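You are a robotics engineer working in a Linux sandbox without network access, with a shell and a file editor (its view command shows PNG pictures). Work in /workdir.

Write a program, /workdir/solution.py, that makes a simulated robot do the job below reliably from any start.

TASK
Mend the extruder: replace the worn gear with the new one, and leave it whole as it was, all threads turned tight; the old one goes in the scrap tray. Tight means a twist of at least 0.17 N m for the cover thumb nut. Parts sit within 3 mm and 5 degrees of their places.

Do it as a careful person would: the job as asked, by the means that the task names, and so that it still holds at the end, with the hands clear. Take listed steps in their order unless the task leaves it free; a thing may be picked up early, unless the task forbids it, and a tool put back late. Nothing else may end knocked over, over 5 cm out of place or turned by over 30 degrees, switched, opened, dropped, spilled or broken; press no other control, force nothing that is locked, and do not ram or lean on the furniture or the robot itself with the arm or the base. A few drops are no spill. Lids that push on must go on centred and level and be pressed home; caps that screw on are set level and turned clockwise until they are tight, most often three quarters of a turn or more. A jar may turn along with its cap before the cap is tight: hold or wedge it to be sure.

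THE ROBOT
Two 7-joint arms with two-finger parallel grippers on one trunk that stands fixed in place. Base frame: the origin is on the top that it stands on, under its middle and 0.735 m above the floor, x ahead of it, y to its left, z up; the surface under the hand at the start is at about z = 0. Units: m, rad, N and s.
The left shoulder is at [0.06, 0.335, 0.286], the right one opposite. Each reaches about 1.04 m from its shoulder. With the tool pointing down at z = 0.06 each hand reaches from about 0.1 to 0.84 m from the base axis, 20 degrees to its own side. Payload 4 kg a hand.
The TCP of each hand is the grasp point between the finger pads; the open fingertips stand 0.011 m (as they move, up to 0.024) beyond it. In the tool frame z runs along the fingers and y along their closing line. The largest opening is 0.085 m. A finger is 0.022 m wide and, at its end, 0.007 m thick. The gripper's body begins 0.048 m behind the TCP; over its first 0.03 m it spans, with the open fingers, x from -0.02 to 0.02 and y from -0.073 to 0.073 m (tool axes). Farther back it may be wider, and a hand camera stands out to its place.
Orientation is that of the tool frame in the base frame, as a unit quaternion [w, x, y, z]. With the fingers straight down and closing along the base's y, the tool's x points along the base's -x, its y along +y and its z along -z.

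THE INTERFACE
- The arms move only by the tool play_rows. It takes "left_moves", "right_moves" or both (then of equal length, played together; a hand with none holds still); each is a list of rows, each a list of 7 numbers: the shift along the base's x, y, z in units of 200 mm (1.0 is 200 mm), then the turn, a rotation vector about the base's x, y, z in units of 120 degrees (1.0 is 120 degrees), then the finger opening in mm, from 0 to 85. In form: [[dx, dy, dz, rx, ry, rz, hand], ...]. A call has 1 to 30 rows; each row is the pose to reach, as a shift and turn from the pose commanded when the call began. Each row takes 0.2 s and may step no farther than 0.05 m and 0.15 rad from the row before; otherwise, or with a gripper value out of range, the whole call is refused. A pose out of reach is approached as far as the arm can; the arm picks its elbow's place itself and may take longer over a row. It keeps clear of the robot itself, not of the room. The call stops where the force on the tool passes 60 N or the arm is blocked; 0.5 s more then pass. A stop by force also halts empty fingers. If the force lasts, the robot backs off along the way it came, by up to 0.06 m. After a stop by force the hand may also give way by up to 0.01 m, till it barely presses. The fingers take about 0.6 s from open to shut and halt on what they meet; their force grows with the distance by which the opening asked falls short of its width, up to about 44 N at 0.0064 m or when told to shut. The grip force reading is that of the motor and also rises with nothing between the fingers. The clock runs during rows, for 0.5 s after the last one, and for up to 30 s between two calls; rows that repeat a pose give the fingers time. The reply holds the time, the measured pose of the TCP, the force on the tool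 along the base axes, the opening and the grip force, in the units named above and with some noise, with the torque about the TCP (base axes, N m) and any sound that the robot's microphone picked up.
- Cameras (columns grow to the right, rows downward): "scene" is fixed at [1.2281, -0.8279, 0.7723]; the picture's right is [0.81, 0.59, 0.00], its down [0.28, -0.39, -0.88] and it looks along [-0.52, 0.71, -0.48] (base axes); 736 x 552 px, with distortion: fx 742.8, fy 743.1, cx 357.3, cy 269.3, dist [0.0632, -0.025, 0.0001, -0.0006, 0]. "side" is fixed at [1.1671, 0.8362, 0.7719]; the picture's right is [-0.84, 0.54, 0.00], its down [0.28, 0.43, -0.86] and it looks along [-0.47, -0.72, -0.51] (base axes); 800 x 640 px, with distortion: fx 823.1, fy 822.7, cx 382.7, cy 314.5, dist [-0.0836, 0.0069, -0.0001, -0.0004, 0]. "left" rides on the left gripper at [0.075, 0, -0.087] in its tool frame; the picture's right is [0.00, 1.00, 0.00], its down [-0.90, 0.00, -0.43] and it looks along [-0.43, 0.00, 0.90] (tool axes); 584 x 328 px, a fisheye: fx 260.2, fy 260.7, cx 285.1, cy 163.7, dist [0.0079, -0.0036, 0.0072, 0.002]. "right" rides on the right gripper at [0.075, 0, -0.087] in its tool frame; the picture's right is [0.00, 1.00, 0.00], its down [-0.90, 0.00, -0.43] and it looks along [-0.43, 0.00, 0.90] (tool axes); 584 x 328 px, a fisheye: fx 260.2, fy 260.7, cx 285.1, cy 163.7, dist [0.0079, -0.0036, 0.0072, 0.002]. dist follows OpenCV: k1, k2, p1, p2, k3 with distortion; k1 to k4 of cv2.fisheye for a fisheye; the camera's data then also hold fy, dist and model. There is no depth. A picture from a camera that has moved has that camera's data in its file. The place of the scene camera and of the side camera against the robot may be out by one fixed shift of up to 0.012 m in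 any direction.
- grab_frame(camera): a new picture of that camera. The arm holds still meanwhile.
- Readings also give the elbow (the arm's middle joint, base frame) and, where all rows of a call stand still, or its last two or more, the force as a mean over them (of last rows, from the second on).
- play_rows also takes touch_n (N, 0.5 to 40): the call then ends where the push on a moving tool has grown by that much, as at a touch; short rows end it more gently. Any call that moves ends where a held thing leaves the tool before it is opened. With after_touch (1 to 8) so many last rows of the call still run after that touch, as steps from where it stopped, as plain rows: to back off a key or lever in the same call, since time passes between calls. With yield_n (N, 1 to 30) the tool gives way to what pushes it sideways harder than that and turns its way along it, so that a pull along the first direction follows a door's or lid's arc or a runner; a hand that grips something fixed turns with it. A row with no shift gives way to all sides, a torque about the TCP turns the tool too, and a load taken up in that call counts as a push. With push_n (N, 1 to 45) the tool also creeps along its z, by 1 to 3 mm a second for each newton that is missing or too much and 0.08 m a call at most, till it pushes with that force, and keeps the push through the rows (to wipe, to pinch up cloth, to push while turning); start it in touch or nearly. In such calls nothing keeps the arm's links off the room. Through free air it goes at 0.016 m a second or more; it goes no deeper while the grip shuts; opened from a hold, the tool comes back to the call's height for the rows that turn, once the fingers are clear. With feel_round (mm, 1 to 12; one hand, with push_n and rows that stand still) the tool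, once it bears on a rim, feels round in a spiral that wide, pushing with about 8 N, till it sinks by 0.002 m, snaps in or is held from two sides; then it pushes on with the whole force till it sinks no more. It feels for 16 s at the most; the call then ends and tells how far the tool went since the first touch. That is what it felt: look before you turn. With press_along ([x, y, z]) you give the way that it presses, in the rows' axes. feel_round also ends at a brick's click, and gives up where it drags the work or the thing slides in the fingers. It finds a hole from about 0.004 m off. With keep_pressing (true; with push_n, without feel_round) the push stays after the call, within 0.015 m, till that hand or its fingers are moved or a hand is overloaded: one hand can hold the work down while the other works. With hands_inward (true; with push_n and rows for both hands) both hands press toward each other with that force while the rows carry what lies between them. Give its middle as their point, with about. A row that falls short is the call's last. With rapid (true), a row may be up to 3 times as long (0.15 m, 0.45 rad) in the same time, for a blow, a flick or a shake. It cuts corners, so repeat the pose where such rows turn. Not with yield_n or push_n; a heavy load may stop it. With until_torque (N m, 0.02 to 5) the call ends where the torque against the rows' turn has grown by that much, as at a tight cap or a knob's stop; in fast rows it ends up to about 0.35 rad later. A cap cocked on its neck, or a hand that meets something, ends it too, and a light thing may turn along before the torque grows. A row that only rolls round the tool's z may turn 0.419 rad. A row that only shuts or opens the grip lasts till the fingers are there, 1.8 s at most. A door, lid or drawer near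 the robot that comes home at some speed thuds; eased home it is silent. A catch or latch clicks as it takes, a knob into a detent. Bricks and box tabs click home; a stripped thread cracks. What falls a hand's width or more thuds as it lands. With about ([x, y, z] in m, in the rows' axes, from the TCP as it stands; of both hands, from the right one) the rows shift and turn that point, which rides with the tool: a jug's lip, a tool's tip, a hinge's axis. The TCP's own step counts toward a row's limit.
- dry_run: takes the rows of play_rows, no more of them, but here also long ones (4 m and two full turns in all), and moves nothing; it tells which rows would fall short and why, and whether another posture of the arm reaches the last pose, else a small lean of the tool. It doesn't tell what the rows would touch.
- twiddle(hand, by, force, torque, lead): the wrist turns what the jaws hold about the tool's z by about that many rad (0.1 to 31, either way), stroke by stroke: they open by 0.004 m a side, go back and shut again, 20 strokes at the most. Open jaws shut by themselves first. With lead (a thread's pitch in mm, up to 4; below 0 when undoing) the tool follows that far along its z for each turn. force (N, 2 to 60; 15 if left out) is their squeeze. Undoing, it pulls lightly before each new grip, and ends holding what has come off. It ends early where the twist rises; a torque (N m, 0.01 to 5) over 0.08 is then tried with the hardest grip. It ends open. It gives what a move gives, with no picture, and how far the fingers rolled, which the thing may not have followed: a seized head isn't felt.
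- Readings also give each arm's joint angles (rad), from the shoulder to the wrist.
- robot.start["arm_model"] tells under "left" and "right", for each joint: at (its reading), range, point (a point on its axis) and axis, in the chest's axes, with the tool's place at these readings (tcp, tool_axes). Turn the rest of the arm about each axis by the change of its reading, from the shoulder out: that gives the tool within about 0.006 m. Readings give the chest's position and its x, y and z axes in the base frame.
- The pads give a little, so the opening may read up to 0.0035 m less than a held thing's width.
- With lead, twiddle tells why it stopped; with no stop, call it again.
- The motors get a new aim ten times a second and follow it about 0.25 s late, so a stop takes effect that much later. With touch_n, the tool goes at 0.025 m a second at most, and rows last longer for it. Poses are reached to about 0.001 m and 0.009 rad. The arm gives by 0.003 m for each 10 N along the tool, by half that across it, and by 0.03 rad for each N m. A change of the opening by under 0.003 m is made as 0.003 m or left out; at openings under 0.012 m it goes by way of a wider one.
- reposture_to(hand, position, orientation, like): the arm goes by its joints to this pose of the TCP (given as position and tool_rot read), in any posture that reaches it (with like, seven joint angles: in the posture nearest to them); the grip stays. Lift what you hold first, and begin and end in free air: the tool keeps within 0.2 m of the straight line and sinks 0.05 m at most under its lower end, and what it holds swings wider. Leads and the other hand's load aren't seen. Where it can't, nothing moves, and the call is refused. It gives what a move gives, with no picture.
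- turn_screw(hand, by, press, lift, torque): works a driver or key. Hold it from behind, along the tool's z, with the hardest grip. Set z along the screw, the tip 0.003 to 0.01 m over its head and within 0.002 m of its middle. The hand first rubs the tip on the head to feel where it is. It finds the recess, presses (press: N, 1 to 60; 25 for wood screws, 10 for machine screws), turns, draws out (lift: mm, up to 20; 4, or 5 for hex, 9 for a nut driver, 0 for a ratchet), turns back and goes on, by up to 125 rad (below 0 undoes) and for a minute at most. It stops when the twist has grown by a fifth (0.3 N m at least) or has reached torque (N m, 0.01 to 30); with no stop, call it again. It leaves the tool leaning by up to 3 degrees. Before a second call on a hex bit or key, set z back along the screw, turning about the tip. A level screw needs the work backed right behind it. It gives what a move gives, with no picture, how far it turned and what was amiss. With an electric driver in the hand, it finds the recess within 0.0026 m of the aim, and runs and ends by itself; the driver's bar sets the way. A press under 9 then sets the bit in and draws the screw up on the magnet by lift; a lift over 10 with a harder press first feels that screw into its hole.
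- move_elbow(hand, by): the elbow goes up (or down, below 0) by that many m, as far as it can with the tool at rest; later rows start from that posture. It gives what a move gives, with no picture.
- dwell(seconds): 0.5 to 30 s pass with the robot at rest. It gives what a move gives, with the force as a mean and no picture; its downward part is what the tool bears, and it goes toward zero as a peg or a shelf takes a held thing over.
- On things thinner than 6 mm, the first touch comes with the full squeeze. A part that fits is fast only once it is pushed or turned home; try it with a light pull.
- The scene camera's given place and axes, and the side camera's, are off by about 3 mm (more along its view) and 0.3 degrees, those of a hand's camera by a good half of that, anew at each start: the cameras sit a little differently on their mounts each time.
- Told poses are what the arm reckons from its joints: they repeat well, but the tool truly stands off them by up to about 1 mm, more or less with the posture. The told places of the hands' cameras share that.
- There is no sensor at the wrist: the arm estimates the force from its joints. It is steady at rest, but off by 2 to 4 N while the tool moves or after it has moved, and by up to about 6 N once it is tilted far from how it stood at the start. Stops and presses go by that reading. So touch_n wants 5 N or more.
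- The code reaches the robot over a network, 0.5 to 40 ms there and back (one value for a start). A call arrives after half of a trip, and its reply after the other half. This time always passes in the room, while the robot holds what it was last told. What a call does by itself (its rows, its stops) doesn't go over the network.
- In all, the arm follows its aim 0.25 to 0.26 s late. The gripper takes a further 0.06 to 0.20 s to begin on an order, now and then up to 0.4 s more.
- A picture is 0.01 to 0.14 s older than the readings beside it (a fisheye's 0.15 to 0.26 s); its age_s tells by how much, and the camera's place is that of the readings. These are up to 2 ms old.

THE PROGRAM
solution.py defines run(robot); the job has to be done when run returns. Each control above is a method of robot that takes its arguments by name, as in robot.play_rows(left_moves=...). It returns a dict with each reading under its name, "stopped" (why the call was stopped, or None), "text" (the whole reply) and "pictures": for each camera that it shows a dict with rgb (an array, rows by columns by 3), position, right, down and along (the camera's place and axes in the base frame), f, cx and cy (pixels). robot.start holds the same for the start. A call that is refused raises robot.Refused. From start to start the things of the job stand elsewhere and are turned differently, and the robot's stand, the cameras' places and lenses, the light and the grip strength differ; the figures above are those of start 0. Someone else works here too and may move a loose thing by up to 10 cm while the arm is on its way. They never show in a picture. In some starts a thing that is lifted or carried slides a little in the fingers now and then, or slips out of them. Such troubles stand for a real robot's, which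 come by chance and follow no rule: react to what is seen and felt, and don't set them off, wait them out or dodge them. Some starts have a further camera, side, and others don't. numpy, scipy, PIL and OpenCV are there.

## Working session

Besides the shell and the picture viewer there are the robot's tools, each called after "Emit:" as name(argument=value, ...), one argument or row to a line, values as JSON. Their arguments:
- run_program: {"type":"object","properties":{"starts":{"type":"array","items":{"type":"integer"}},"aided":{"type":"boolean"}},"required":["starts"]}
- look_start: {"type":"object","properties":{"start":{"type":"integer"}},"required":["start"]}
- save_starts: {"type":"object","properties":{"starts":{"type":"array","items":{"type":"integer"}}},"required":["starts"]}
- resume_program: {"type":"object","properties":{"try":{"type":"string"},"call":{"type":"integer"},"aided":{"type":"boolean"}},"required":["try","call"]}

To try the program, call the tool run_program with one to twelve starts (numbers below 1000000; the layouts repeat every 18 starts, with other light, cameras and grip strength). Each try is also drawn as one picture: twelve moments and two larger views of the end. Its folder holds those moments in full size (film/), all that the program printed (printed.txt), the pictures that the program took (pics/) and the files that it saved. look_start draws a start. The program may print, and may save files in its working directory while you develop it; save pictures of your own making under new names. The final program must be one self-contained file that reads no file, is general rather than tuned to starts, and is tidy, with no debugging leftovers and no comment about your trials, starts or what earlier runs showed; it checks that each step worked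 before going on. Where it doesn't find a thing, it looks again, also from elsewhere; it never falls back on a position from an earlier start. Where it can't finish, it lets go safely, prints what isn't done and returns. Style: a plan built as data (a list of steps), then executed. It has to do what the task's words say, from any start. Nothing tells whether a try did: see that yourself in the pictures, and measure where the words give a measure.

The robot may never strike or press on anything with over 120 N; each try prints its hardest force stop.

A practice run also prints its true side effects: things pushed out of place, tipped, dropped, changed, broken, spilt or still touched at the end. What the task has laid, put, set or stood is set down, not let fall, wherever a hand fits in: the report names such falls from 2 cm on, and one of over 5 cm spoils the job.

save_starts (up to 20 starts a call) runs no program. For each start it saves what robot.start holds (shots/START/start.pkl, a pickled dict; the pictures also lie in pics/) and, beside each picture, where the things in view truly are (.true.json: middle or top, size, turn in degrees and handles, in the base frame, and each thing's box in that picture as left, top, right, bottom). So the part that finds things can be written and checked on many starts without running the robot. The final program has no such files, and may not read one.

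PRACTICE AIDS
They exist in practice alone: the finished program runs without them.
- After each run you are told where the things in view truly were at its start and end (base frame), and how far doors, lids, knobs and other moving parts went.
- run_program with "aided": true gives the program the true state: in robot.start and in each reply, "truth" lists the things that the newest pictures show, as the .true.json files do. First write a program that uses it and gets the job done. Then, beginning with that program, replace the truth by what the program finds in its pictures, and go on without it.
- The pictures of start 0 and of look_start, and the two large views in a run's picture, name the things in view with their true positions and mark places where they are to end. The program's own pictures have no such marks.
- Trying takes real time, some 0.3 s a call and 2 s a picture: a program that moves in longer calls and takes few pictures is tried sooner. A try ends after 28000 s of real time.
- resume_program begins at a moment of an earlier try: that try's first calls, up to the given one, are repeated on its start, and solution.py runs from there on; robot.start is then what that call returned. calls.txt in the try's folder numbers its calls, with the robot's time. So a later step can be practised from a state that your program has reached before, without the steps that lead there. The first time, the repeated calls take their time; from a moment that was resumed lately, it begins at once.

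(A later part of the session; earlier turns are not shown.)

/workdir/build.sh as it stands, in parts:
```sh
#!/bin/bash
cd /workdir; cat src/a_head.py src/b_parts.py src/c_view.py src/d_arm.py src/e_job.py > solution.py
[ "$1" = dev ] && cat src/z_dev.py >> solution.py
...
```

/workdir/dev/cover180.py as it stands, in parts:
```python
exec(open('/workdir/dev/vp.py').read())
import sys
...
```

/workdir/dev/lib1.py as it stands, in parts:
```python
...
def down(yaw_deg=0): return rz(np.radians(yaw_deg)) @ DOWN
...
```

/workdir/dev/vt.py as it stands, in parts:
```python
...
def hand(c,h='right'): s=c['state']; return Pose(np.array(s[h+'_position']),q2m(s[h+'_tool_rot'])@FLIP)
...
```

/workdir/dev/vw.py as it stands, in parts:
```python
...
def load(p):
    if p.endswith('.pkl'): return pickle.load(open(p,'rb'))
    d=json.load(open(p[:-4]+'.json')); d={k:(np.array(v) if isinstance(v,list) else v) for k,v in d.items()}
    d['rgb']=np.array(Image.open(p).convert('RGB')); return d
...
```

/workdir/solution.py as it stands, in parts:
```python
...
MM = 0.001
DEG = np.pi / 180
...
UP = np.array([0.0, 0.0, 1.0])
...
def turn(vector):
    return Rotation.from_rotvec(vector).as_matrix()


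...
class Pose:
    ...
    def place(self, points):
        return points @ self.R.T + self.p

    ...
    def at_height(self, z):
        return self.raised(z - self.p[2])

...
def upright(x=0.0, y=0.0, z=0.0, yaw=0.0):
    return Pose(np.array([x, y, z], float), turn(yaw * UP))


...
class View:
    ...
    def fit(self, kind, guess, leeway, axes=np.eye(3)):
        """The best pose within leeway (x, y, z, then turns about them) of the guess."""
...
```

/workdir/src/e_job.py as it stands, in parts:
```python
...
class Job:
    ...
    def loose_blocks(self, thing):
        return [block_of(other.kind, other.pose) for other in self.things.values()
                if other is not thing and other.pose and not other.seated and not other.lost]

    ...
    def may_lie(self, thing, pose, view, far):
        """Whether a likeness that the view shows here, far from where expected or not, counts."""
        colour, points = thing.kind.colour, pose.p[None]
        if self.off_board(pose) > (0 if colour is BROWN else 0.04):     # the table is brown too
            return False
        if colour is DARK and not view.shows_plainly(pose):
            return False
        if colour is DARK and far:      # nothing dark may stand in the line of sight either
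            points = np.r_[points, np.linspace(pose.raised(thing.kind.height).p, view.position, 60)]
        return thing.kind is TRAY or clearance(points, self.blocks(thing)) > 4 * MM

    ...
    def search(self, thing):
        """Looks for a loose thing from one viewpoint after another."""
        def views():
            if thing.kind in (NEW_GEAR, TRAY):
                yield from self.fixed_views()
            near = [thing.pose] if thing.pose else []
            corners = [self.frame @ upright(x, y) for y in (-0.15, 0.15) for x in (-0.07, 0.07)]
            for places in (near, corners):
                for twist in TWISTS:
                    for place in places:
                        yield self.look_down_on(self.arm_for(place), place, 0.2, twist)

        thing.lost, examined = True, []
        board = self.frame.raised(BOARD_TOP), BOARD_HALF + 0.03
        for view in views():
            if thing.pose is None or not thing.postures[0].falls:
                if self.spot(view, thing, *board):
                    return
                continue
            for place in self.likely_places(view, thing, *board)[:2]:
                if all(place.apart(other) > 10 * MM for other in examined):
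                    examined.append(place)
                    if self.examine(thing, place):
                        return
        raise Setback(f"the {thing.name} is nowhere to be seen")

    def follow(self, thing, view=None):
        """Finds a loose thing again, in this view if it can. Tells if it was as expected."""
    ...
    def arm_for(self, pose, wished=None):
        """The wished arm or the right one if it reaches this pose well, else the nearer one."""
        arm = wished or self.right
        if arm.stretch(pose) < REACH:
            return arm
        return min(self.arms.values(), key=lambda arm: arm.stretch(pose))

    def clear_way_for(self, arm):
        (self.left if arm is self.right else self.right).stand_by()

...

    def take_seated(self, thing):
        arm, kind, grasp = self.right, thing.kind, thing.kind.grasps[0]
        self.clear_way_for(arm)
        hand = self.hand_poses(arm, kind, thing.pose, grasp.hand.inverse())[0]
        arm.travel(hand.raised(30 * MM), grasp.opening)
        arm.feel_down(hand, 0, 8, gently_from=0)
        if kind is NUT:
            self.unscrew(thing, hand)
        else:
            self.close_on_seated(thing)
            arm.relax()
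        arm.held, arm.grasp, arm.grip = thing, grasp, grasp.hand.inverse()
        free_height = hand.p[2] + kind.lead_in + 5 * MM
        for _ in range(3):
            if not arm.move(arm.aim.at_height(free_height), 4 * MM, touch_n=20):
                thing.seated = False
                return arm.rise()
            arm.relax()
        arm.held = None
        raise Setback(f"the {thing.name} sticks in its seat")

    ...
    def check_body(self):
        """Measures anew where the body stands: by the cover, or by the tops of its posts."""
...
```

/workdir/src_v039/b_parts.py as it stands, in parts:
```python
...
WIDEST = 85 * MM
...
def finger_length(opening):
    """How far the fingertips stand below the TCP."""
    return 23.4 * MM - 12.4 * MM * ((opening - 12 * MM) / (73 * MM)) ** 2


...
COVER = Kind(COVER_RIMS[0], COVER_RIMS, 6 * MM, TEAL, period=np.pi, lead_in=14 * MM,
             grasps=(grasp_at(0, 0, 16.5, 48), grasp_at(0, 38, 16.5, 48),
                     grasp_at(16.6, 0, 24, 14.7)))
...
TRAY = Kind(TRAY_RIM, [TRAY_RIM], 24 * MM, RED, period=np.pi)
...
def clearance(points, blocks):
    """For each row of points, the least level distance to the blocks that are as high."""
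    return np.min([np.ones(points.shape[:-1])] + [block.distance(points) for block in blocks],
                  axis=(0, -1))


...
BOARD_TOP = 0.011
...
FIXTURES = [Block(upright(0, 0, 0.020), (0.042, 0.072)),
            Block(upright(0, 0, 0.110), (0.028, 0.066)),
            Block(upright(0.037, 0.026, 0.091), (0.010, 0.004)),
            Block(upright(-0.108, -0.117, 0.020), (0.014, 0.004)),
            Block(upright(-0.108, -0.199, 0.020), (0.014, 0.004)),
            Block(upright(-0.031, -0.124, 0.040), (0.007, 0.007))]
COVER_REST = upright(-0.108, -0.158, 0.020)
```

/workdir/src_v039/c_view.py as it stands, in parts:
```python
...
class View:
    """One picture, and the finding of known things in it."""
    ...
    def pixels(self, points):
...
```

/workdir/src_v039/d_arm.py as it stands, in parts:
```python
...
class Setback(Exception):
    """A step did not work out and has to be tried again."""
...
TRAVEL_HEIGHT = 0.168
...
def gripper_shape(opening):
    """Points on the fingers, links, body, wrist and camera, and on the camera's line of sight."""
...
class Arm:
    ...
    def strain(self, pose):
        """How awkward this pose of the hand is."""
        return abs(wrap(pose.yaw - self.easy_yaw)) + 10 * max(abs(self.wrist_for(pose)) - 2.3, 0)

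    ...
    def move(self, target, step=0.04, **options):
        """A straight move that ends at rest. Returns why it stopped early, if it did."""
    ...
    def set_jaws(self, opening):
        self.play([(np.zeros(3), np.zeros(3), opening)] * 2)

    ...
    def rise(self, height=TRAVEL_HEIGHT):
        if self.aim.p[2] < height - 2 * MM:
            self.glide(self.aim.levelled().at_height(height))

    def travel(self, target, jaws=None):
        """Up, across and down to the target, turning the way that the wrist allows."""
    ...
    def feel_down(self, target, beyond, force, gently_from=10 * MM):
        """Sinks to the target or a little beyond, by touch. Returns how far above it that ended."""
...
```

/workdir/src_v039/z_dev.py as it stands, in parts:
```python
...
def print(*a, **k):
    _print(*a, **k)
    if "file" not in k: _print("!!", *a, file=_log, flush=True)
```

Emit:
run_program(
  starts=[2039,2040,2041,2042,2043,2044,2045,2046,2047,2048,2049,2050],
)

```text
start 2039: the program ran to its end; ended at 1210 s after 354 calls; force stops 0; side effects: none; picture: runs/042_start2039/film.png
truly, at the start (base frame, m): new gear middle [0.517, 0.047, 0.024], turned 77.0 degrees; idler arm middle [0.58, -0.099, 0.086], turned 90.0 degrees; shaft bearing middle [0.57, -0.12, 0.099], turned 90.0 degrees; gear cover middle [0.57, -0.12, 0.098], turned 90.0 degrees; cover thumb nut middle [0.57, -0.172, 0.108], turned 90.0 degrees; cover thumb nut middle [0.57, -0.068, 0.108], turned 90.0 degrees; worn gear middle [0.57, -0.12, 0.082], turned 90.0 degrees; extruder scrap top [0.645, 0.105, 0.015], turned 90.0 degrees; leaflet middle [0.287, -0.107, 0.133], turned 95.0 degrees; scrap tray middle [0.645, 0.105, 0.023], turned 90.0 degrees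; extruder body middle [0.57, -0.12, 0.059], turned 90.0 degrees; extruder service board middle [0.57, -0.12, 0.011], turned 90.0 degrees
truly, at the end (base frame, m): new gear middle [0.57, -0.12, 0.082], turned 73.0 degrees; idler arm middle [0.58, -0.1, 0.086], turned 91.0 degrees; shaft bearing middle [0.57, -0.121, 0.099], turned 91.0 degrees; gear cover middle [0.571, -0.121, 0.098], turned 91.0 degrees; cover thumb nut middle [0.571, -0.172, 0.108], turned 13.0 degrees; cover thumb nut middle [0.57, -0.068, 0.108], turned 11.0 degrees; worn gear middle [0.645, 0.104, 0.028], turned 143.0 degrees; extruder scrap top [0.645, 0.105, 0.015], turned 90.0 degrees; leaflet middle [0.287, -0.107, 0.133], turned 95.0 degrees; extruder body middle [0.57, -0.12, 0.059], turned 90.0 degrees; extruder service board middle [0.57, -0.12, 0.011], turned 90.0 degrees
The extruder is whole again with its new gear, and the worn gear is in the tray.

start 2040: the program ran to its end; ended at 1212 s after 352 calls; force stops 0; side effects: none; picture: runs/042_start2040/film.png
truly, at the start (base frame, m): new gear middle [0.49, 0.157, 0.024], turned 36.0 degrees; idler arm middle [0.529, 0.001, 0.086], turned 90.0 degrees; shaft bearing middle [0.52, -0.02, 0.099], turned 90.0 degrees; gear cover middle [0.52, -0.02, 0.098], turned 90.0 degrees; cover thumb nut middle [0.52, -0.072, 0.108], turned 90.0 degrees; cover thumb nut middle [0.52, 0.032, 0.108], turned 90.0 degrees; worn gear middle [0.52, -0.02, 0.082], turned 90.0 degrees; extruder scrap top [0.595, 0.205, 0.015], turned 90.0 degrees; extruder body middle [0.52, -0.02, 0.059], turned 90.0 degrees; extruder service board middle [0.52, -0.02, 0.011], turned 90.0 degrees; leaflet middle [0.213, 0.009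, 0.133], turned 91.0 degrees; scrap tray middle [0.595, 0.205, 0.023], turned 90.0 degrees
truly, at the end (base frame, m): new gear middle [0.521, -0.02, 0.082], turned 36.0 degrees; idler arm middle [0.531, 0.001, 0.086], turned 90.0 degrees; shaft bearing middle [0.521, -0.02, 0.099], turned 90.0 degrees; gear cover middle [0.521, -0.02, 0.098], turned 90.0 degrees; cover thumb nut middle [0.521, -0.072, 0.108], turned 14.0 degrees; cover thumb nut middle [0.521, 0.032, 0.108], turned 9.0 degrees; worn gear middle [0.593, 0.206, 0.028], turned 141.0 degrees; extruder scrap top [0.595, 0.205, 0.015], turned 90.0 degrees; scrap tray middle [0.595, 0.205, 0.023], turned 90.0 degrees
The extruder is whole again with its new gear, and the worn gear is in the tray.

start 2041: the program ran to its end; ended at 1179 s after 468 calls; force stops 0; side effects: none; picture: runs/042_start2041/film.png
truly, at the start (base frame, m): new gear middle [0.467, 0.041, 0.024], turned 147.0 degrees; idler arm middle [0.58, -0.049, 0.086], turned 90.0 degrees; shaft bearing middle [0.57, -0.07, 0.099], turned 90.0 degrees; gear cover middle [0.57, -0.07, 0.098], turned 90.0 degrees; cover thumb nut middle [0.57, -0.122, 0.108], turned 90.0 degrees; cover thumb nut middle [0.57, -0.018, 0.108], turned 90.0 degrees; worn gear middle [0.57, -0.07, 0.082], turned 90.0 degrees; extruder scrap top [0.645, 0.155, 0.015], turned 90.0 degrees; leaflet middle [0.271, -0.087, 0.133], turned 90.0 degrees; extruder body middle [0.57, -0.07, 0.059], turned 90.0 degrees; scrap tray middle [0.645, 0.155, 0.023], turned 90.0 degrees; extruder service board middle [0.57, -0.07, 0.011], turned 90.0 degrees
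truly, at the end (base frame, m): new gear middle [0.57, -0.07, 0.082], turned 145.0 degrees; idler arm middle [0.579, -0.049, 0.086], turned 90.0 degrees; shaft bearing middle [0.523, -0.068, 0.025], turned 78.0 degrees; gear cover middle [0.46, -0.228, 0.023], turned 89.0 degrees; cover thumb nut middle [0.612, -0.187, 0.018], turned 91.0 degrees; cover thumb nut middle [0.572, 0.052, 0.018], turned 71.0 degrees; worn gear middle [0.643, 0.158, 0.028], turned -160.0 degrees; extruder scrap top [0.645, 0.155, 0.015], turned 90.0 degrees; leaflet middle [0.271, -0.087, 0.133], turned 90.0 degrees; scrap tray middle [0.645, 0.155, 0.023], turned 90.0 degrees
scrap worn gear: the worn gear slipped out of the fingers
install bearing: the bearing slipped out of the fingers
install bearing: the fingers did not find the bearing in its seat
install bearing: the bearing is nowhere to be seen
install bearing: the bearing is nowhere to be seen
install bearing: the bearing is nowhere to be seen
install bearing: the bearing is nowhere to be seen
install bearing: the bearing is nowhere to be seen
Not done: install bearing, install cover, sight studs, start thread first nut, tighten first nut, sight studs, start thread second nut, tighten second nut, check cover, inspect first nut, inspect second nut

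start 2042: the program ran to its end; ended at 1207 s after 347 calls; force stops 0; side effects: none; picture: runs/042_start2042/film.png
truly, at the start (base frame, m): new gear middle [0.462, -0.01, 0.024], turned 147.0 degrees; idler arm middle [0.58, -0.099, 0.086], turned 90.0 degrees; shaft bearing middle [0.57, -0.12, 0.099], turned 90.0 degrees; gear cover middle [0.57, -0.12, 0.098], turned 90.0 degrees; cover thumb nut middle [0.57, -0.172, 0.108], turned 90.0 degrees; cover thumb nut middle [0.57, -0.068, 0.108], turned 90.0 degrees; worn gear middle [0.57, -0.12, 0.082], turned 90.0 degrees; extruder scrap top [0.645, 0.105, 0.015], turned 90.0 degrees; extruder body middle [0.57, -0.12, 0.059], turned 90.0 degrees; leaflet middle [0.275, -0.099, 0.133], turned 88.0 degrees; scrap tray middle [0.645, 0.105, 0.023], turned 90.0 degrees; extruder service board middle [0.57, -0.12, 0.011], turned 90.0 degrees
truly, at the end (base frame, m): new gear middle [0.571, -0.12, 0.082], turned 144.0 degrees; idler arm middle [0.58, -0.099, 0.086], turned 90.0 degrees; shaft bearing middle [0.571, -0.12, 0.099], turned 89.0 degrees; gear cover middle [0.572, -0.12, 0.098], turned 89.0 degrees; cover thumb nut middle [0.571, -0.172, 0.108], turned 32.0 degrees; cover thumb nut middle [0.571, -0.068, 0.108], turned 11.0 degrees; worn gear middle [0.644, 0.103, 0.028], turned 143.0 degrees; extruder scrap top [0.645, 0.105, 0.015], turned 90.0 degrees; leaflet middle [0.275, -0.099, 0.133], turned 88.0 degrees; extruder body middle [0.571, -0.12, 0.059], turned 90.0 degrees; extruder service board middle [0.57, -0.12, 0.011], turned 90.0 degrees
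The extruder is whole again with its new gear, and the worn gear is in the tray.

start 2043: the program ran to its end; ended at 1169 s after 327 calls; force stops 0; side effects: none; picture: runs/042_start2043/film.png
truly, at the start (base frame, m): new gear middle [0.476, -0.088, 0.024], turned -36.0 degrees; idler arm middle [0.58, -0.049, 0.086], turned 90.0 degrees; shaft bearing middle [0.57, -0.07, 0.099], turned 90.0 degrees; gear cover middle [0.57, -0.07, 0.098], turned 90.0 degrees; cover thumb nut middle [0.57, -0.122, 0.108], turned 90.0 degrees; cover thumb nut middle [0.57, -0.018, 0.108], turned 90.0 degrees; worn gear middle [0.57, -0.07, 0.082], turned 90.0 degrees; extruder scrap top [0.545, 0.126, 0.015], turned 149.0 degrees; scrap tray middle [0.545, 0.126, 0.023], turned 149.0 degrees; leaflet middle [0.261, -0.091, 0.133], turned 92.0 degrees; extruder body middle [0.57, -0.07, 0.059], turned 90.0 degrees; extruder service board middle [0.57, -0.07, 0.011], turned 90.0 degrees
truly, at the end (base frame, m): new gear middle [0.571, -0.071, 0.082], turned -36.0 degrees; idler arm middle [0.581, -0.05, 0.086], turned 90.0 degrees; shaft bearing middle [0.571, -0.071, 0.099], turned 90.0 degrees; gear cover middle [0.571, -0.071, 0.098], turned 90.0 degrees; cover thumb nut middle [0.571, -0.123, 0.108], turned 6.0 degrees; cover thumb nut middle [0.571, -0.019, 0.108], turned 11.0 degrees; worn gear middle [0.546, 0.128, 0.028], turned 95.0 degrees; extruder scrap top [0.545, 0.126, 0.015], turned 149.0 degrees; leaflet middle [0.261, -0.091, 0.133], turned 92.0 degrees; scrap tray middle [0.545, 0.126, 0.023], turned 149.0 degrees
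The extruder is whole again with its new gear, and the worn gear is in the tray.

start 2044: the program ran to its end; ended at 1185 s after 334 calls; force stops 0; side effects: none; picture: runs/042_start2044/film.png
truly, at the start (base frame, m): new gear middle [0.462, -0.02, 0.024], turned -156.0 degrees; idler arm middle [0.58, -0.099, 0.086], turned 90.0 degrees; shaft bearing middle [0.57, -0.12, 0.099], turned 90.0 degrees; gear cover middle [0.57, -0.12, 0.098], turned 90.0 degrees; cover thumb nut middle [0.57, -0.172, 0.108], turned 90.0 degrees; cover thumb nut middle [0.57, -0.068, 0.108], turned 90.0 degrees; worn gear middle [0.57, -0.12, 0.082], turned 90.0 degrees; extruder scrap top [0.573, 0.082, 0.015], turned 106.0 degrees; scrap tray middle [0.573, 0.082, 0.023], turned 106.0 degrees; leaflet middle [0.296, -0.138, 0.133], turned 90.0 degrees; extruder body middle [0.57, -0.12, 0.059], turned 90.0 degrees; extruder service board middle [0.57, -0.12, 0.011], turned 90.0 degrees
truly, at the end (base frame, m): new gear middle [0.57, -0.12, 0.082], turned -144.0 degrees; idler arm middle [0.579, -0.1, 0.086], turned 90.0 degrees; shaft bearing middle [0.57, -0.12, 0.099], turned 89.0 degrees; gear cover middle [0.57, -0.121, 0.098], turned 90.0 degrees; cover thumb nut middle [0.569, -0.172, 0.108], turned 2.0 degrees; cover thumb nut middle [0.57, -0.068, 0.108], turned 3.0 degrees; worn gear middle [0.574, 0.083, 0.028], turned 52.0 degrees; extruder scrap top [0.573, 0.082, 0.015], turned 106.0 degrees; leaflet middle [0.296, -0.138, 0.133], turned 90.0 degrees; extruder body middle [0.57, -0.12, 0.059], turned 90.0 degrees; extruder service board middle [0.57, -0.12, 0.011], turned 90.0 degrees
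The extruder is whole again with its new gear, and the worn gear is in the tray.

start 2045: the program ran to its end; ended at 1184 s after 327 calls; force stops 0; side effects: none; picture: runs/042_start2045/film.png
truly, at the start (base frame, m): new gear middle [0.47, -0.12, 0.024], turned 94.0 degrees; idler arm middle [0.58, -0.049, 0.086], turned 90.0 degrees; shaft bearing middle [0.57, -0.07, 0.099], turned 90.0 degrees; gear cover middle [0.57, -0.07, 0.098], turned 90.0 degrees; cover thumb nut middle [0.57, -0.122, 0.108], turned 90.0 degrees; cover thumb nut middle [0.57, -0.018, 0.108], turned 90.0 degrees; worn gear middle [0.57, -0.07, 0.082], turned 90.0 degrees; extruder scrap top [0.542, 0.114, 0.015], turned -118.0 degrees; scrap tray middle [0.542, 0.114, 0.023], turned -118.0 degrees; leaflet middle [0.266, -0.084, 0.133], turned 90.0 degrees; extruder body middle [0.57, -0.07, 0.059], turned 90.0 degrees; extruder service board middle [0.57, -0.07, 0.011], turned 90.0 degrees
truly, at the end (base frame, m): new gear middle [0.57, -0.07, 0.082], turned 36.0 degrees; idler arm middle [0.58, -0.049, 0.086], turned 90.0 degrees; shaft bearing middle [0.571, -0.07, 0.099], turned 91.0 degrees; gear cover middle [0.57, -0.07, 0.098], turned 90.0 degrees; cover thumb nut middle [0.571, -0.122, 0.108], turned 6.0 degrees; cover thumb nut middle [0.57, -0.018, 0.108], turned 19.0 degrees; worn gear middle [0.543, 0.114, 0.028], turned 116.0 degrees; extruder scrap top [0.542, 0.114, 0.015], turned -118.0 degrees; leaflet middle [0.266, -0.084, 0.133], turned 90.0 degrees; scrap tray middle [0.542, 0.114, 0.023], turned -118.0 degrees
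The extruder is whole again with its new gear, and the worn gear is in the tray.

start 2046: the program ran to its end; ended at 1173 s after 330 calls; force stops 0; side effects: none; picture: runs/042_start2046/film.png
truly, at the start (base frame, m): new gear middle [0.431, -0.26, 0.024], turned -127.0 degrees; idler arm middle [0.53, -0.149, 0.086], turned 90.0 degrees; shaft bearing middle [0.52, -0.17, 0.099], turned 90.0 degrees; gear cover middle [0.52, -0.17, 0.098], turned 90.0 degrees; cover thumb nut middle [0.52, -0.222, 0.108], turned 90.0 degrees; cover thumb nut middle [0.52, -0.118, 0.108], turned 90.0 degrees; worn gear middle [0.52, -0.17, 0.082], turned 90.0 degrees; extruder scrap top [0.595, 0.055, 0.015], turned 90.0 degrees; leaflet middle [0.242, -0.174, 0.133], turned 93.0 degrees; extruder body middle [0.52, -0.17, 0.059], turned 90.0 degrees; extruder service board middle [0.52, -0.17, 0.011], turned 90.0 degrees; scrap tray middle [0.595, 0.055, 0.023], turned 90.0 degrees
truly, at the end (base frame, m): new gear middle [0.519, -0.17, 0.082], turned -126.0 degrees; idler arm middle [0.529, -0.149, 0.086], turned 90.0 degrees; shaft bearing middle [0.52, -0.17, 0.099], turned 88.0 degrees; gear cover middle [0.52, -0.17, 0.098], turned 89.0 degrees; cover thumb nut middle [0.519, -0.222, 0.108], turned 18.0 degrees; cover thumb nut middle [0.52, -0.118, 0.108], turned 7.0 degrees; worn gear middle [0.595, 0.055, 0.028], turned 36.0 degrees; extruder scrap top [0.595, 0.055, 0.015], turned 90.0 degrees; leaflet middle [0.242, -0.174, 0.133], turned 93.0 degrees; extruder body middle [0.52, -0.17, 0.059], turned 89.0 degrees; extruder service board middle [0.52, -0.17, 0.011], turned 90.0 degrees
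The extruder is whole again with its new gear, and the worn gear is in the tray.

start 2047: the program ran to its end; ended at 1168 s after 329 calls; force stops 0; side effects: none; picture: runs/042_start2047/film.png
truly, at the start (base frame, m): new gear middle [0.466, -0.094, 0.024], turned 60.0 degrees; idler arm middle [0.58, -0.049, 0.086], turned 90.0 degrees; shaft bearing middle [0.57, -0.07, 0.099], turned 90.0 degrees; gear cover middle [0.57, -0.07, 0.098], turned 90.0 degrees; cover thumb nut middle [0.57, -0.122, 0.108], turned 90.0 degrees; cover thumb nut middle [0.57, -0.018, 0.108], turned 90.0 degrees; worn gear middle [0.57, -0.07, 0.082], turned 90.0 degrees; extruder scrap top [0.473, 0.095, 0.015], turned -152.0 degrees; scrap tray middle [0.473, 0.095, 0.023], turned -152.0 degrees; leaflet middle [0.269, -0.09, 0.133], turned 97.0 degrees; extruder body middle [0.57, -0.07, 0.059], turned 90.0 degrees; extruder service board middle [0.57, -0.07, 0.011], turned 90.0 degrees
truly, at the end (base frame, m): new gear middle [0.57, -0.07, 0.082], turned 54.0 degrees; idler arm middle [0.579, -0.049, 0.086], turned 90.0 degrees; shaft bearing middle [0.57, -0.07, 0.099], turned 91.0 degrees; gear cover middle [0.57, -0.07, 0.098], turned 90.0 degrees; cover thumb nut middle [0.57, -0.122, 0.108], turned 10.0 degrees; cover thumb nut middle [0.569, -0.018, 0.108], turned 14.0 degrees; worn gear middle [0.473, 0.096, 0.028], turned 82.0 degrees; extruder scrap top [0.473, 0.095, 0.015], turned -152.0 degrees; leaflet middle [0.269, -0.09, 0.133], turned 97.0 degrees; scrap tray middle [0.473, 0.095, 0.023], turned -152.0 degrees
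The extruder is whole again with its new gear, and the worn gear is in the tray.

start 2048: the program ran to its end; ended at 1210 s after 349 calls; force stops 0; side effects: none; picture: runs/042_start2048/film.png
truly, at the start (base frame, m): new gear middle [0.408, 0.058, 0.024], turned -172.0 degrees; idler arm middle [0.529, 0.001, 0.086], turned 90.0 degrees; shaft bearing middle [0.52, -0.02, 0.099], turned 90.0 degrees; gear cover middle [0.52, -0.02, 0.098], turned 90.0 degrees; cover thumb nut middle [0.52, -0.072, 0.108], turned 90.0 degrees; cover thumb nut middle [0.52, 0.032, 0.108], turned 90.0 degrees; worn gear middle [0.52, -0.02, 0.082], turned 90.0 degrees; extruder scrap top [0.595, 0.205, 0.015], turned 90.0 degrees; scrap tray middle [0.595, 0.205, 0.023], turned 90.0 degrees; extruder body middle [0.52, -0.02, 0.059], turned 90.0 degrees; leaflet middle [0.228, -0.036, 0.133], turned 83.0 degrees; extruder service board middle [0.52, -0.02, 0.011], turned 90.0 degrees
truly, at the end (base frame, m): new gear middle [0.52, -0.021, 0.082], turned -180.0 degrees; idler arm middle [0.529, 0.0, 0.086], turned 90.0 degrees; shaft bearing middle [0.52, -0.021, 0.099], turned 90.0 degrees; gear cover middle [0.52, -0.021, 0.098], turned 90.0 degrees; cover thumb nut middle [0.52, -0.073, 0.108], turned 12.0 degrees; cover thumb nut middle [0.519, 0.031, 0.108], turned -4.0 degrees; worn gear middle [0.597, 0.205, 0.028], turned 142.0 degrees; extruder scrap top [0.595, 0.205, 0.015], turned 90.0 degrees; scrap tray middle [0.595, 0.205, 0.023], turned 90.0 degrees
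The extruder is whole again with its new gear, and the worn gear is in the tray.

start 2049: the program ran to its end; ended at 1205 s after 346 calls; force stops 0; side effects: none; picture: runs/042_start2049/film.png
truly, at the start (base frame, m): new gear middle [0.675, -0.061, 0.024], turned -37.0 degrees; idler arm middle [0.58, -0.049, 0.086], turned 90.0 degrees; shaft bearing middle [0.57, -0.07, 0.099], turned 90.0 degrees; gear cover middle [0.57, -0.07, 0.098], turned 90.0 degrees; cover thumb nut middle [0.57, -0.122, 0.108], turned 90.0 degrees; cover thumb nut middle [0.57, -0.018, 0.108], turned 90.0 degrees; worn gear middle [0.57, -0.07, 0.082], turned 90.0 degrees; extruder scrap top [0.645, 0.155, 0.015], turned 90.0 degrees; extruder body middle [0.57, -0.07, 0.059], turned 90.0 degrees; extruder service board middle [0.57, -0.07, 0.011], turned 90.0 degrees; leaflet middle [0.264, -0.079, 0.133], turned 89.0 degrees; scrap tray middle [0.645, 0.155, 0.023], turned 90.0 degrees
truly, at the end (base frame, m): new gear middle [0.571, -0.07, 0.082], turned -37.0 degrees; idler arm middle [0.58, -0.05, 0.086], turned 90.0 degrees; shaft bearing middle [0.57, -0.07, 0.099], turned 90.0 degrees; gear cover middle [0.57, -0.071, 0.098], turned 90.0 degrees; cover thumb nut middle [0.57, -0.122, 0.108], turned 8.0 degrees; cover thumb nut middle [0.57, -0.018, 0.108], turned 10.0 degrees; worn gear middle [0.645, 0.153, 0.028], turned 36.0 degrees; extruder scrap top [0.645, 0.155, 0.015], turned 90.0 degrees; leaflet middle [0.264, -0.079, 0.133], turned 89.0 degrees; scrap tray middle [0.645, 0.155, 0.023], turned 90.0 degrees
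The extruder is whole again with its new gear, and the worn gear is in the tray.

start 2050: the program ran to its end; ended at 1201 s after 344 calls; force stops 0; side effects: none; picture: runs/042_start2050/film.png
truly, at the start (base frame, m): new gear middle [0.672, -0.093, 0.024], turned 132.0 degrees; idler arm middle [0.58, -0.049, 0.086], turned 90.0 degrees; shaft bearing middle [0.57, -0.07, 0.099], turned 90.0 degrees; gear cover middle [0.57, -0.07, 0.098], turned 90.0 degrees; cover thumb nut middle [0.57, -0.122, 0.108], turned 90.0 degrees; cover thumb nut middle [0.57, -0.018, 0.108], turned 90.0 degrees; worn gear middle [0.57, -0.07, 0.082], turned 90.0 degrees; extruder scrap top [0.645, 0.084, 0.015], turned 174.0 degrees; leaflet middle [0.27, -0.042, 0.133], turned 95.0 degrees; extruder body middle [0.57, -0.07, 0.059], turned 90.0 degrees; scrap tray middle [0.645, 0.084, 0.023], turned 174.0 degrees; extruder service board middle [0.57, -0.07, 0.011], turned 90.0 degrees
truly, at the end (base frame, m): new gear middle [0.57, -0.07, 0.082], turned 128.0 degrees; idler arm middle [0.579, -0.049, 0.086], turned 90.0 degrees; shaft bearing middle [0.57, -0.07, 0.099], turned 90.0 degrees; gear cover middle [0.57, -0.07, 0.098], turned 90.0 degrees; cover thumb nut middle [0.57, -0.122, 0.108], turned 8.0 degrees; cover thumb nut middle [0.57, -0.018, 0.108], turned 16.0 degrees; worn gear middle [0.646, 0.086, 0.028], turned 81.0 degrees; extruder scrap top [0.645, 0.084, 0.015], turned 174.0 degrees; leaflet middle [0.27, -0.042, 0.133], turned 95.0 degrees
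The extruder is whole again with its new gear, and the worn gear is in the tray.
```

```bash
cd /workdir; d=runs/042_start2041; ls $d $d/film; ls $d/pics | grep png | tr '\n' ' '; grep -n "" $d/calls.txt | sed -n '215,290p' | cut -d: -f2- | tr '\n' ';'
```

```text
runs/042_start2041:
calls.txt
film
film.png
pics
printed.txt
solution.py

runs/042_start2041/film:
00_0s.png
01_13s.png
02_28s.png
03_116s.png
04_239s.png
05_339s.png
06_503s.png
07_604s.png
08_710s.png
09_834s.png
10_1032s.png
11_1179s.png
000_left.png 000_right.png 000_scene.png 000_side.png 004_scene.png 006_right.png 012_right.png 015_right.png 019_right.png 024_scene.png 025_scene.png 057_right.png 062_right.png 094_right.png 098_right.png 111_right.png 126_right.png 141_right.png 157_right.png 162_left.png 167_left.png 172_right.png 174_right.png 177_right.png 180_right.png 186_left.png 188_left.png 193_left.png 196_left.png 198_left.png 205_left.png 208_left.png 213_right.png 215_right.png 220_right.png 223_right.png 230_right.png 233_right.png 238_right.png 241_right.png 249_right.png 252_right.png 257_right.png 267_right.png 269_right.png 272_right.png 275_right.png 278_right.png 280_right.png 283_right.png 286_left.png 290_right.png 292_right.png 294_right.png 298_left.png 302_right.png 304_right.png 306_right.png 312_left.png 316_right.png 319_right.png 322_right.png 325_right.png 327_right.png 329_right.png 332_left.png 337_right.png 339_right.png 341_right.png 345_left.png 349_right.png 351_right.png 353_right.png 358_left.png 363_right.png 366_right.png 369_right.png 372_right.png 374_right.png 376_right.png 379_left.png 383_right.png 385_right.png 387_right.png 392_left.png 396_right.png 398_right.png 400_right.png 405_left.png 409_right.png 412_right.png 415_right.png 418_right.png 421_right.png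 423_right.png 426_left.png 430_right.png 432_right.png 434_right.png 438_left.png 442_right.png 444_right.png 446_right.png 452_left.png 456_right.png 459_right.png 462_right.png 465_right.png 467_right.png 469_right.png 472_left.png 476_right.png 478_right.png 480_right.png 485_left.png 489_right.png 491_right.png 493_right.png 498_left.png 215 741.5 s grab_frame;216 743.0 s play_rows;217 744.6 s play_rows;218 744.6 s grab_frame;219 746.0 s play_rows;220 749.4 s play_rows;221 750.8 s play_rows;222 752.3 s play_rows;223 753.2 s play_rows;224 754.1 s play_rows;225 754.1 s grab_frame;226 755.5 s play_rows;227 756.9 s play_rows;228 756.9 s grab_frame;229 757.8 s play_rows;230 760.4 s play_rows;231 761.5 s play_rows;232 762.4 s play_rows;233 762.4 s grab_frame;234 763.8 s play_rows;235 765.0 s play_rows;236 766.3 s play_rows;237 767.3 s play_rows;238 769.4 s play_rows;239 770.7 s play_rows;240 772.0 s play_rows;241 773.1 s play_rows;242 774.0 s play_rows;243 774.1 s grab_frame;244 775.0 s play_rows;245 775.0 s grab_frame;246 777.0 s play_rows;247 777.9 s play_rows;248 777.9 s grab_frame;249 780.0 s play_rows;250 780.9 s play_rows;251 780.9 s grab_frame;252 784.5 s play_rows;253 786.4 s play_rows;254 786.4 s grab_frame;255 787.9 s play_rows;256 788.0 s grab_frame;257 790.5 s play_rows;258 790.5 s grab_frame;259 793.8 s play_rows;260 796.6 s play_rows;261 796.6 s grab_frame;262 799.6 s play_rows;263 801.9 s play_rows;264 803.8 s play_rows;265 803.8 s grab_frame;266 805.4 s play_rows;267 805.4 s grab_frame;268 808.0 s play_rows;269 808.0 s grab_frame;270 811.2 s play_rows;271 814.4 s play_rows;272 817.2 s play_rows;273 817.2 s grab_frame;274 820.2 s play_rows;275 823.6 s play_rows;276 825.7 s play_rows;277 825.7 s grab_frame;278 827.3 s play_rows;279 827.3 s grab_frame;280 830.0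 s play_rows;281 830.0 s grab_frame;282 834.5 s play_rows;283 837.8 s play_rows;284 841.7 s play_rows;285 844.7 s play_rows;286 844.8 s grab_frame;287 848.6 s play_rows;288 851.5 s play_rows;289 854.1 s play_rows;290 854.1 s grab_frame;
```

View /workdir/runs/042_start2041/film.png

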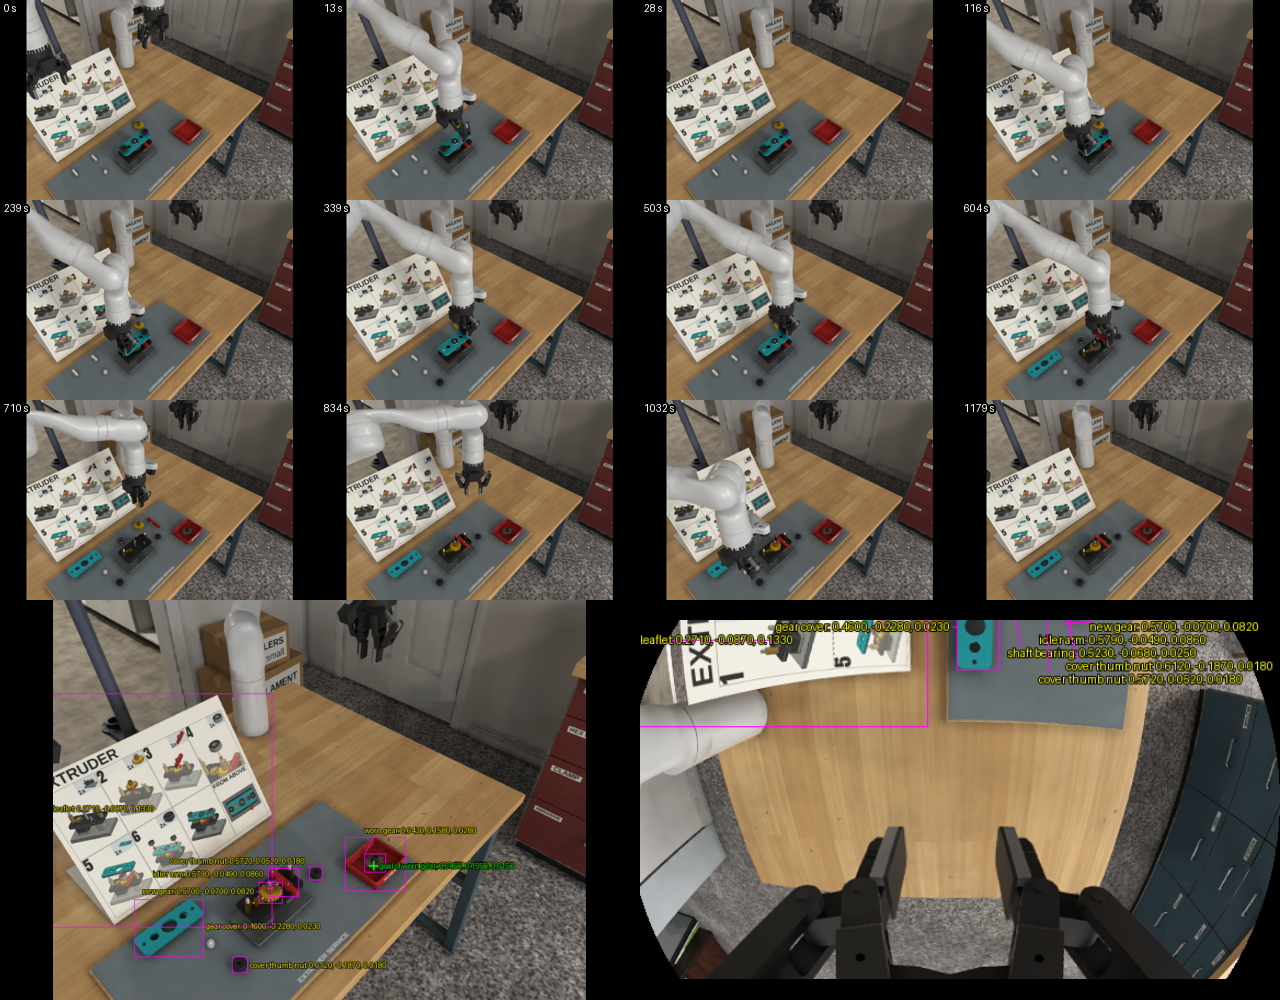

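```bash
cd /workdir; cat runs/042_start2041/pics/267_right.json | head -30 | tr -d '\n ' | cut -c1-700; echo; python3 - <<'E'
exec(open('/workdir/dev/vp.py').read())
d='runs/042_start2041/pics/'
ims=[]
for n in ('252_right','257_right','267_right','269_right','272_right','275_right','278_right','280_right','283_right','316_right','319_right','322_right'):
    c=json.load(open(d+n+'.json')); c['rgb']=cv2.imread(d+n+'.png')[...,::-1].copy()
    v=View(c); u,w=v.pixels(np.array([.523,-.068,.025])); h=60
    x0=int(np.clip(u-h,0,584-2*h)); y0=int(np.clip(w-h,0,328-2*h))
    im=vw.gam(cv2.resize(c['rgb'][y0:y0+2*h,x0:x0+2*h],None,fx=3,fy=3,interpolation=cv2.INTER_CUBIC)).copy()
    cv2.putText(im,n+' '+str(np.round(c['position'],2)),(4,16),0,.5,(255,255,0),1); ims.append(im)
cv2.imwrite('dev/b2041.png',np.vstack([np.hstack(ims[i:i+4]) for i in range(0,12,4)])[...,::-1])
E
```

```text
{"position":[0.5683,-0.0127,0.2547],"right":[1.0,-0.0011,0.0019],"down":[-0.0018,-0.9027,0.4303],"along":[0.0013,-0.4303,-0.9027],"f":260.2,"cx":285.1,"cy":163.7,"fy":260.7,"dist":[0.0079,-0.0036,0.0072,0.002],"model":"fisheye","age_s":0.166}
```

View /workdir/dev/b2041.png

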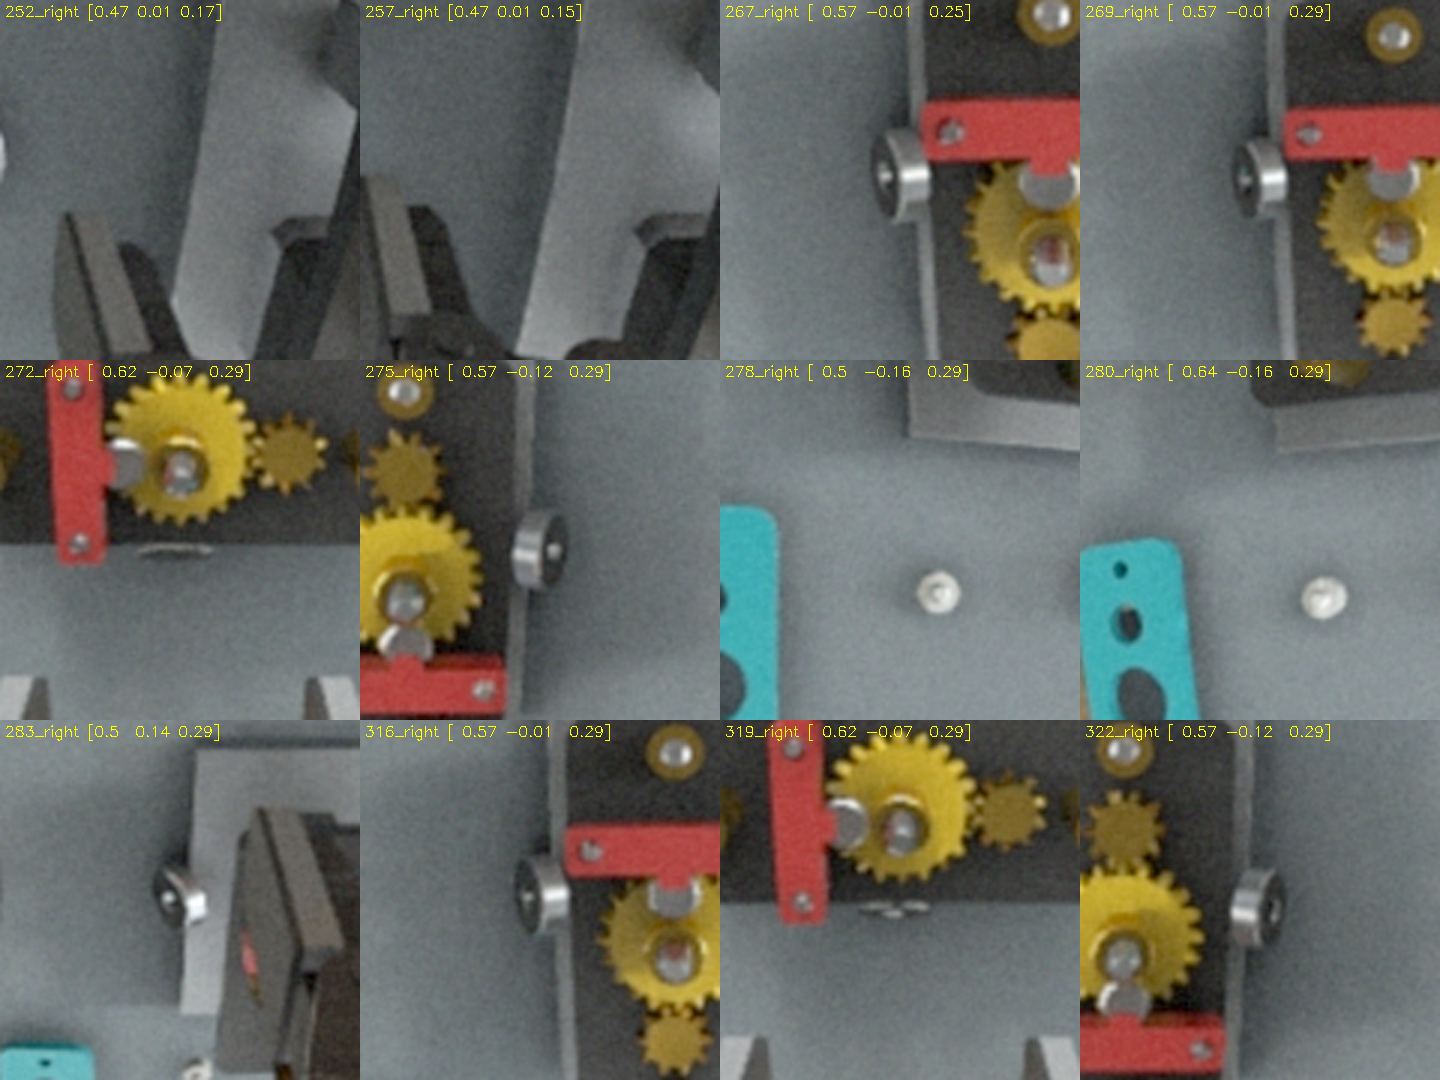

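```bash
cd /workdir; python3 - <<'E'
def edit(p,pairs):
    s=open(p).read()
    for a,b in pairs:
        assert s.count(a)==1,(s.count(a),a); s=s.replace(a,b)
    open(p,'w').write(s)
edit('src/b_parts.py',[('''COVER_REST = upright(-0.108, -0.158, 0.020)
''','''COVER_REST = upright(-0.108, -0.158, 0.020)
# Lines along the sides of the foot, past its corners and clear of the idler's handle.
FOOT_SIDES = np.array([[(-56, -90), (-56, 100)], [(60, 89), (-70, 89)],
                       [(-60, -89), (70, -89)], [(56, -18), (56, -100)]]) * MM
''')])
edit('src/e_job.py',[('''                        return
        raise Setback(f"the {thing.name} is nowhere to be seen")
''','''                        return
        if thing.pose and thing.kind is not TRAY:
            self.brush_foot(thing)
        raise Setback(f"the {thing.name} is nowhere to be seen")
'''),('''    def take_seated(self, thing):
''','''    def brush_foot(self, thing):
        """Runs the fingertips along the extruder's foot, so that a part leaning on it lies down."""
        for side in FOOT_SIDES:
            x, y = side[1] - side[0]
            places = [self.frame @ upright(*point, BOARD_TOP + 7 * MM + finger_length(0))
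                      for point in np.linspace(*side, 20)]
            arm = self.arm_for(places[-1], self.arm_for(places[0]))
            facing = min((upright(yaw=np.arctan2(y, x) + yaw) for yaw in (-90 * DEG, 90 * DEG)),
                         key=lambda turned: arm.strain(places[0] @ turned))
            hands = [place @ facing for place in places]
            shape = np.concatenate([hand.place(gripper_shape(0)) for hand in hands])
            if clearance(shape, self.loose_blocks(thing)) > 2 * MM:
                self.clear_way_for(arm)
                arm.travel(hands[0].at_height(TRAVEL_HEIGHT), 0)
                if arm.feel_down(hands[0], 0, 7, gently_from=0) < 3 * MM:
                    arm.move(hands[-1], 5 * MM, touch_n=8)
                arm.rise()
                arm.set_jaws(WIDEST)
        self.check_body()

    def take_seated(self, thing):
''')])
E
./build.sh; awk 'length>100{print FILENAME": "FNR}' solution.py
python3 - <<'E'
exec(open('/workdir/dev/vp.py').read())
exec(open('/workdir/src/d_arm.py').read())
for side in FOOT_SIDES:
    x,y=side[1]-side[0]
    for yaw in (-90*DEG,90*DEG):
        hands=[upright(*p,BOARD_TOP+7*MM+finger_length(0),np.arctan2(y,x)+yaw) for p in np.linspace(*side,60)]
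        shape=np.concatenate([h.place(gripper_shape(0)) for h in hands])
        print(side[0],round(yaw/DEG),[round(float(clearance(shape,[b]))*1000) for b in FIXTURES])
d='runs/042_start2041/pics/'
def ld(n):
    c=json.load(open(d+n+'.json')); c['rgb']=cv2.imread(d+n+'.png')[...,::-1].copy(); return c
cover=upright(.57,-.07,.095); seen=[];Rs=[]
for n,yaw in (('012_right',-90),('015_right',-180),('019_right',90)):
    c=ld(n); v=View(c,np.median(c['rgb'])); seen.append(v.fit(COVER,cover,[8*MM]*3+[0,0,3*DEG]).p); Rs.append(turn(yaw*DEG*UP))
seen=np.array(seen); sol=np.linalg.lstsq(np.concatenate([np.c_[np.eye(2),-R[:2,:2]] for R in Rs]),seen[:,:2].ravel(),rcond=None)[0]
print(sol*1000,(.095-seen[:,2].mean())*1000)
E
cat dev/mkx.py
```

```text
1484 solution.py
[-0.06 -0.09] -90 [3, 8, 63, 29, 96, 16]
[-0.06 -0.09] 90 [3, -12, 58, 29, 96, 16]
[0.06 0.09] -90 [6, -17, 34, 191, 273, 195]
[0.06 0.09] 90 [6, 3, 39, 191, 273, 195]
[-0.06 -0.09] -90 [6, -17, 86, 25, 97, 17]
[-0.06 -0.09] 90 [6, 3, 91, 25, 97, 17]
[ 0.06 -0.02] -90 [3, 8, 8, 139, 161, 69]
[ 0.06 -0.02] 90 [3, -12, 8, 139, 161, 69]
[569.19 -68.13   0.49   0.89] -0.3665608392267178
# mkx.py RUN CALL START experiment.py : dev build + restored state + experiment
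import sys,pickle,subprocess,base64
run,call,start,exp=sys.argv[1],int(sys.argv[2]),int(sys.argv[3]),sys.argv[4]
subprocess.run(['/workdir/build.sh','dev'])
st=pickle.load(open(f'/workdir/runs/{run}/state{call:03d}.pk','rb'))
s0=pickle.load(open(f'/workdir/shots/{start%18}/start.pkl','rb'))
keep={k:s0[k] for k in ('arm_model','chest position')}; keep['cams']=list(s0['pictures'])
blob=base64.b64encode(pickle.dumps((st,keep))).decode()
open('/workdir/solution.py','a').write(f'''
import base64
_st,_keep=pickle.loads(base64.b64decode("{blob}"))
class _Proxy:
    def __init__(s,r): s.r=r; s.start={{**_keep,**r.start,"pictures":dict.fromkeys(_keep["cams"])}}
    def __getattr__(s,k): return getattr(s.r,k)
def restore(robot):
    job=Job(_Proxy(robot)); job.frame=Pose(*_st["frame"]); job.white=_st["white"]
    for s,(sh,ey,jw) in _st["arms"].items(): job.arms[s].camera_shift=sh; job.arms[s].jaws=jw
    for n,(se,po,un) in _st["things"].items():
        t=job.things[n]; t.seated=se; t.pose=po and Pose(*po); t.risen=un
    for n,i in _st.get('postures',{{}}).items(): job.things[n].kind=job.things[n].postures[i]
    return job
def go_on(job,robot,first,last=None):
    names=[describe(s) for s in PLAN]; troubles=(Setback,robot.Refused)
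    for step in PLAN[names.index(first):names.index(last)+1 if last else None]:
        if not carry_out(job,step,troubles): print("FAILED",describe(step)); break
    else: print("done")
    carry_out(job,(Job.recover,None),troubles); carry_out(job,(Job.withdraw,None),troubles)
def true_near(arm,name,p=None):
    r=arm.call("grab_frame",camera=arm.side); p=arm.pose.p if p is None else p
    return min([t for t in r["truth"] if name in t["name"]],key=lambda t:np.hypot(*(np.array(t["centre"][:2])-p[:2])))
'''+open(exp).read())
```

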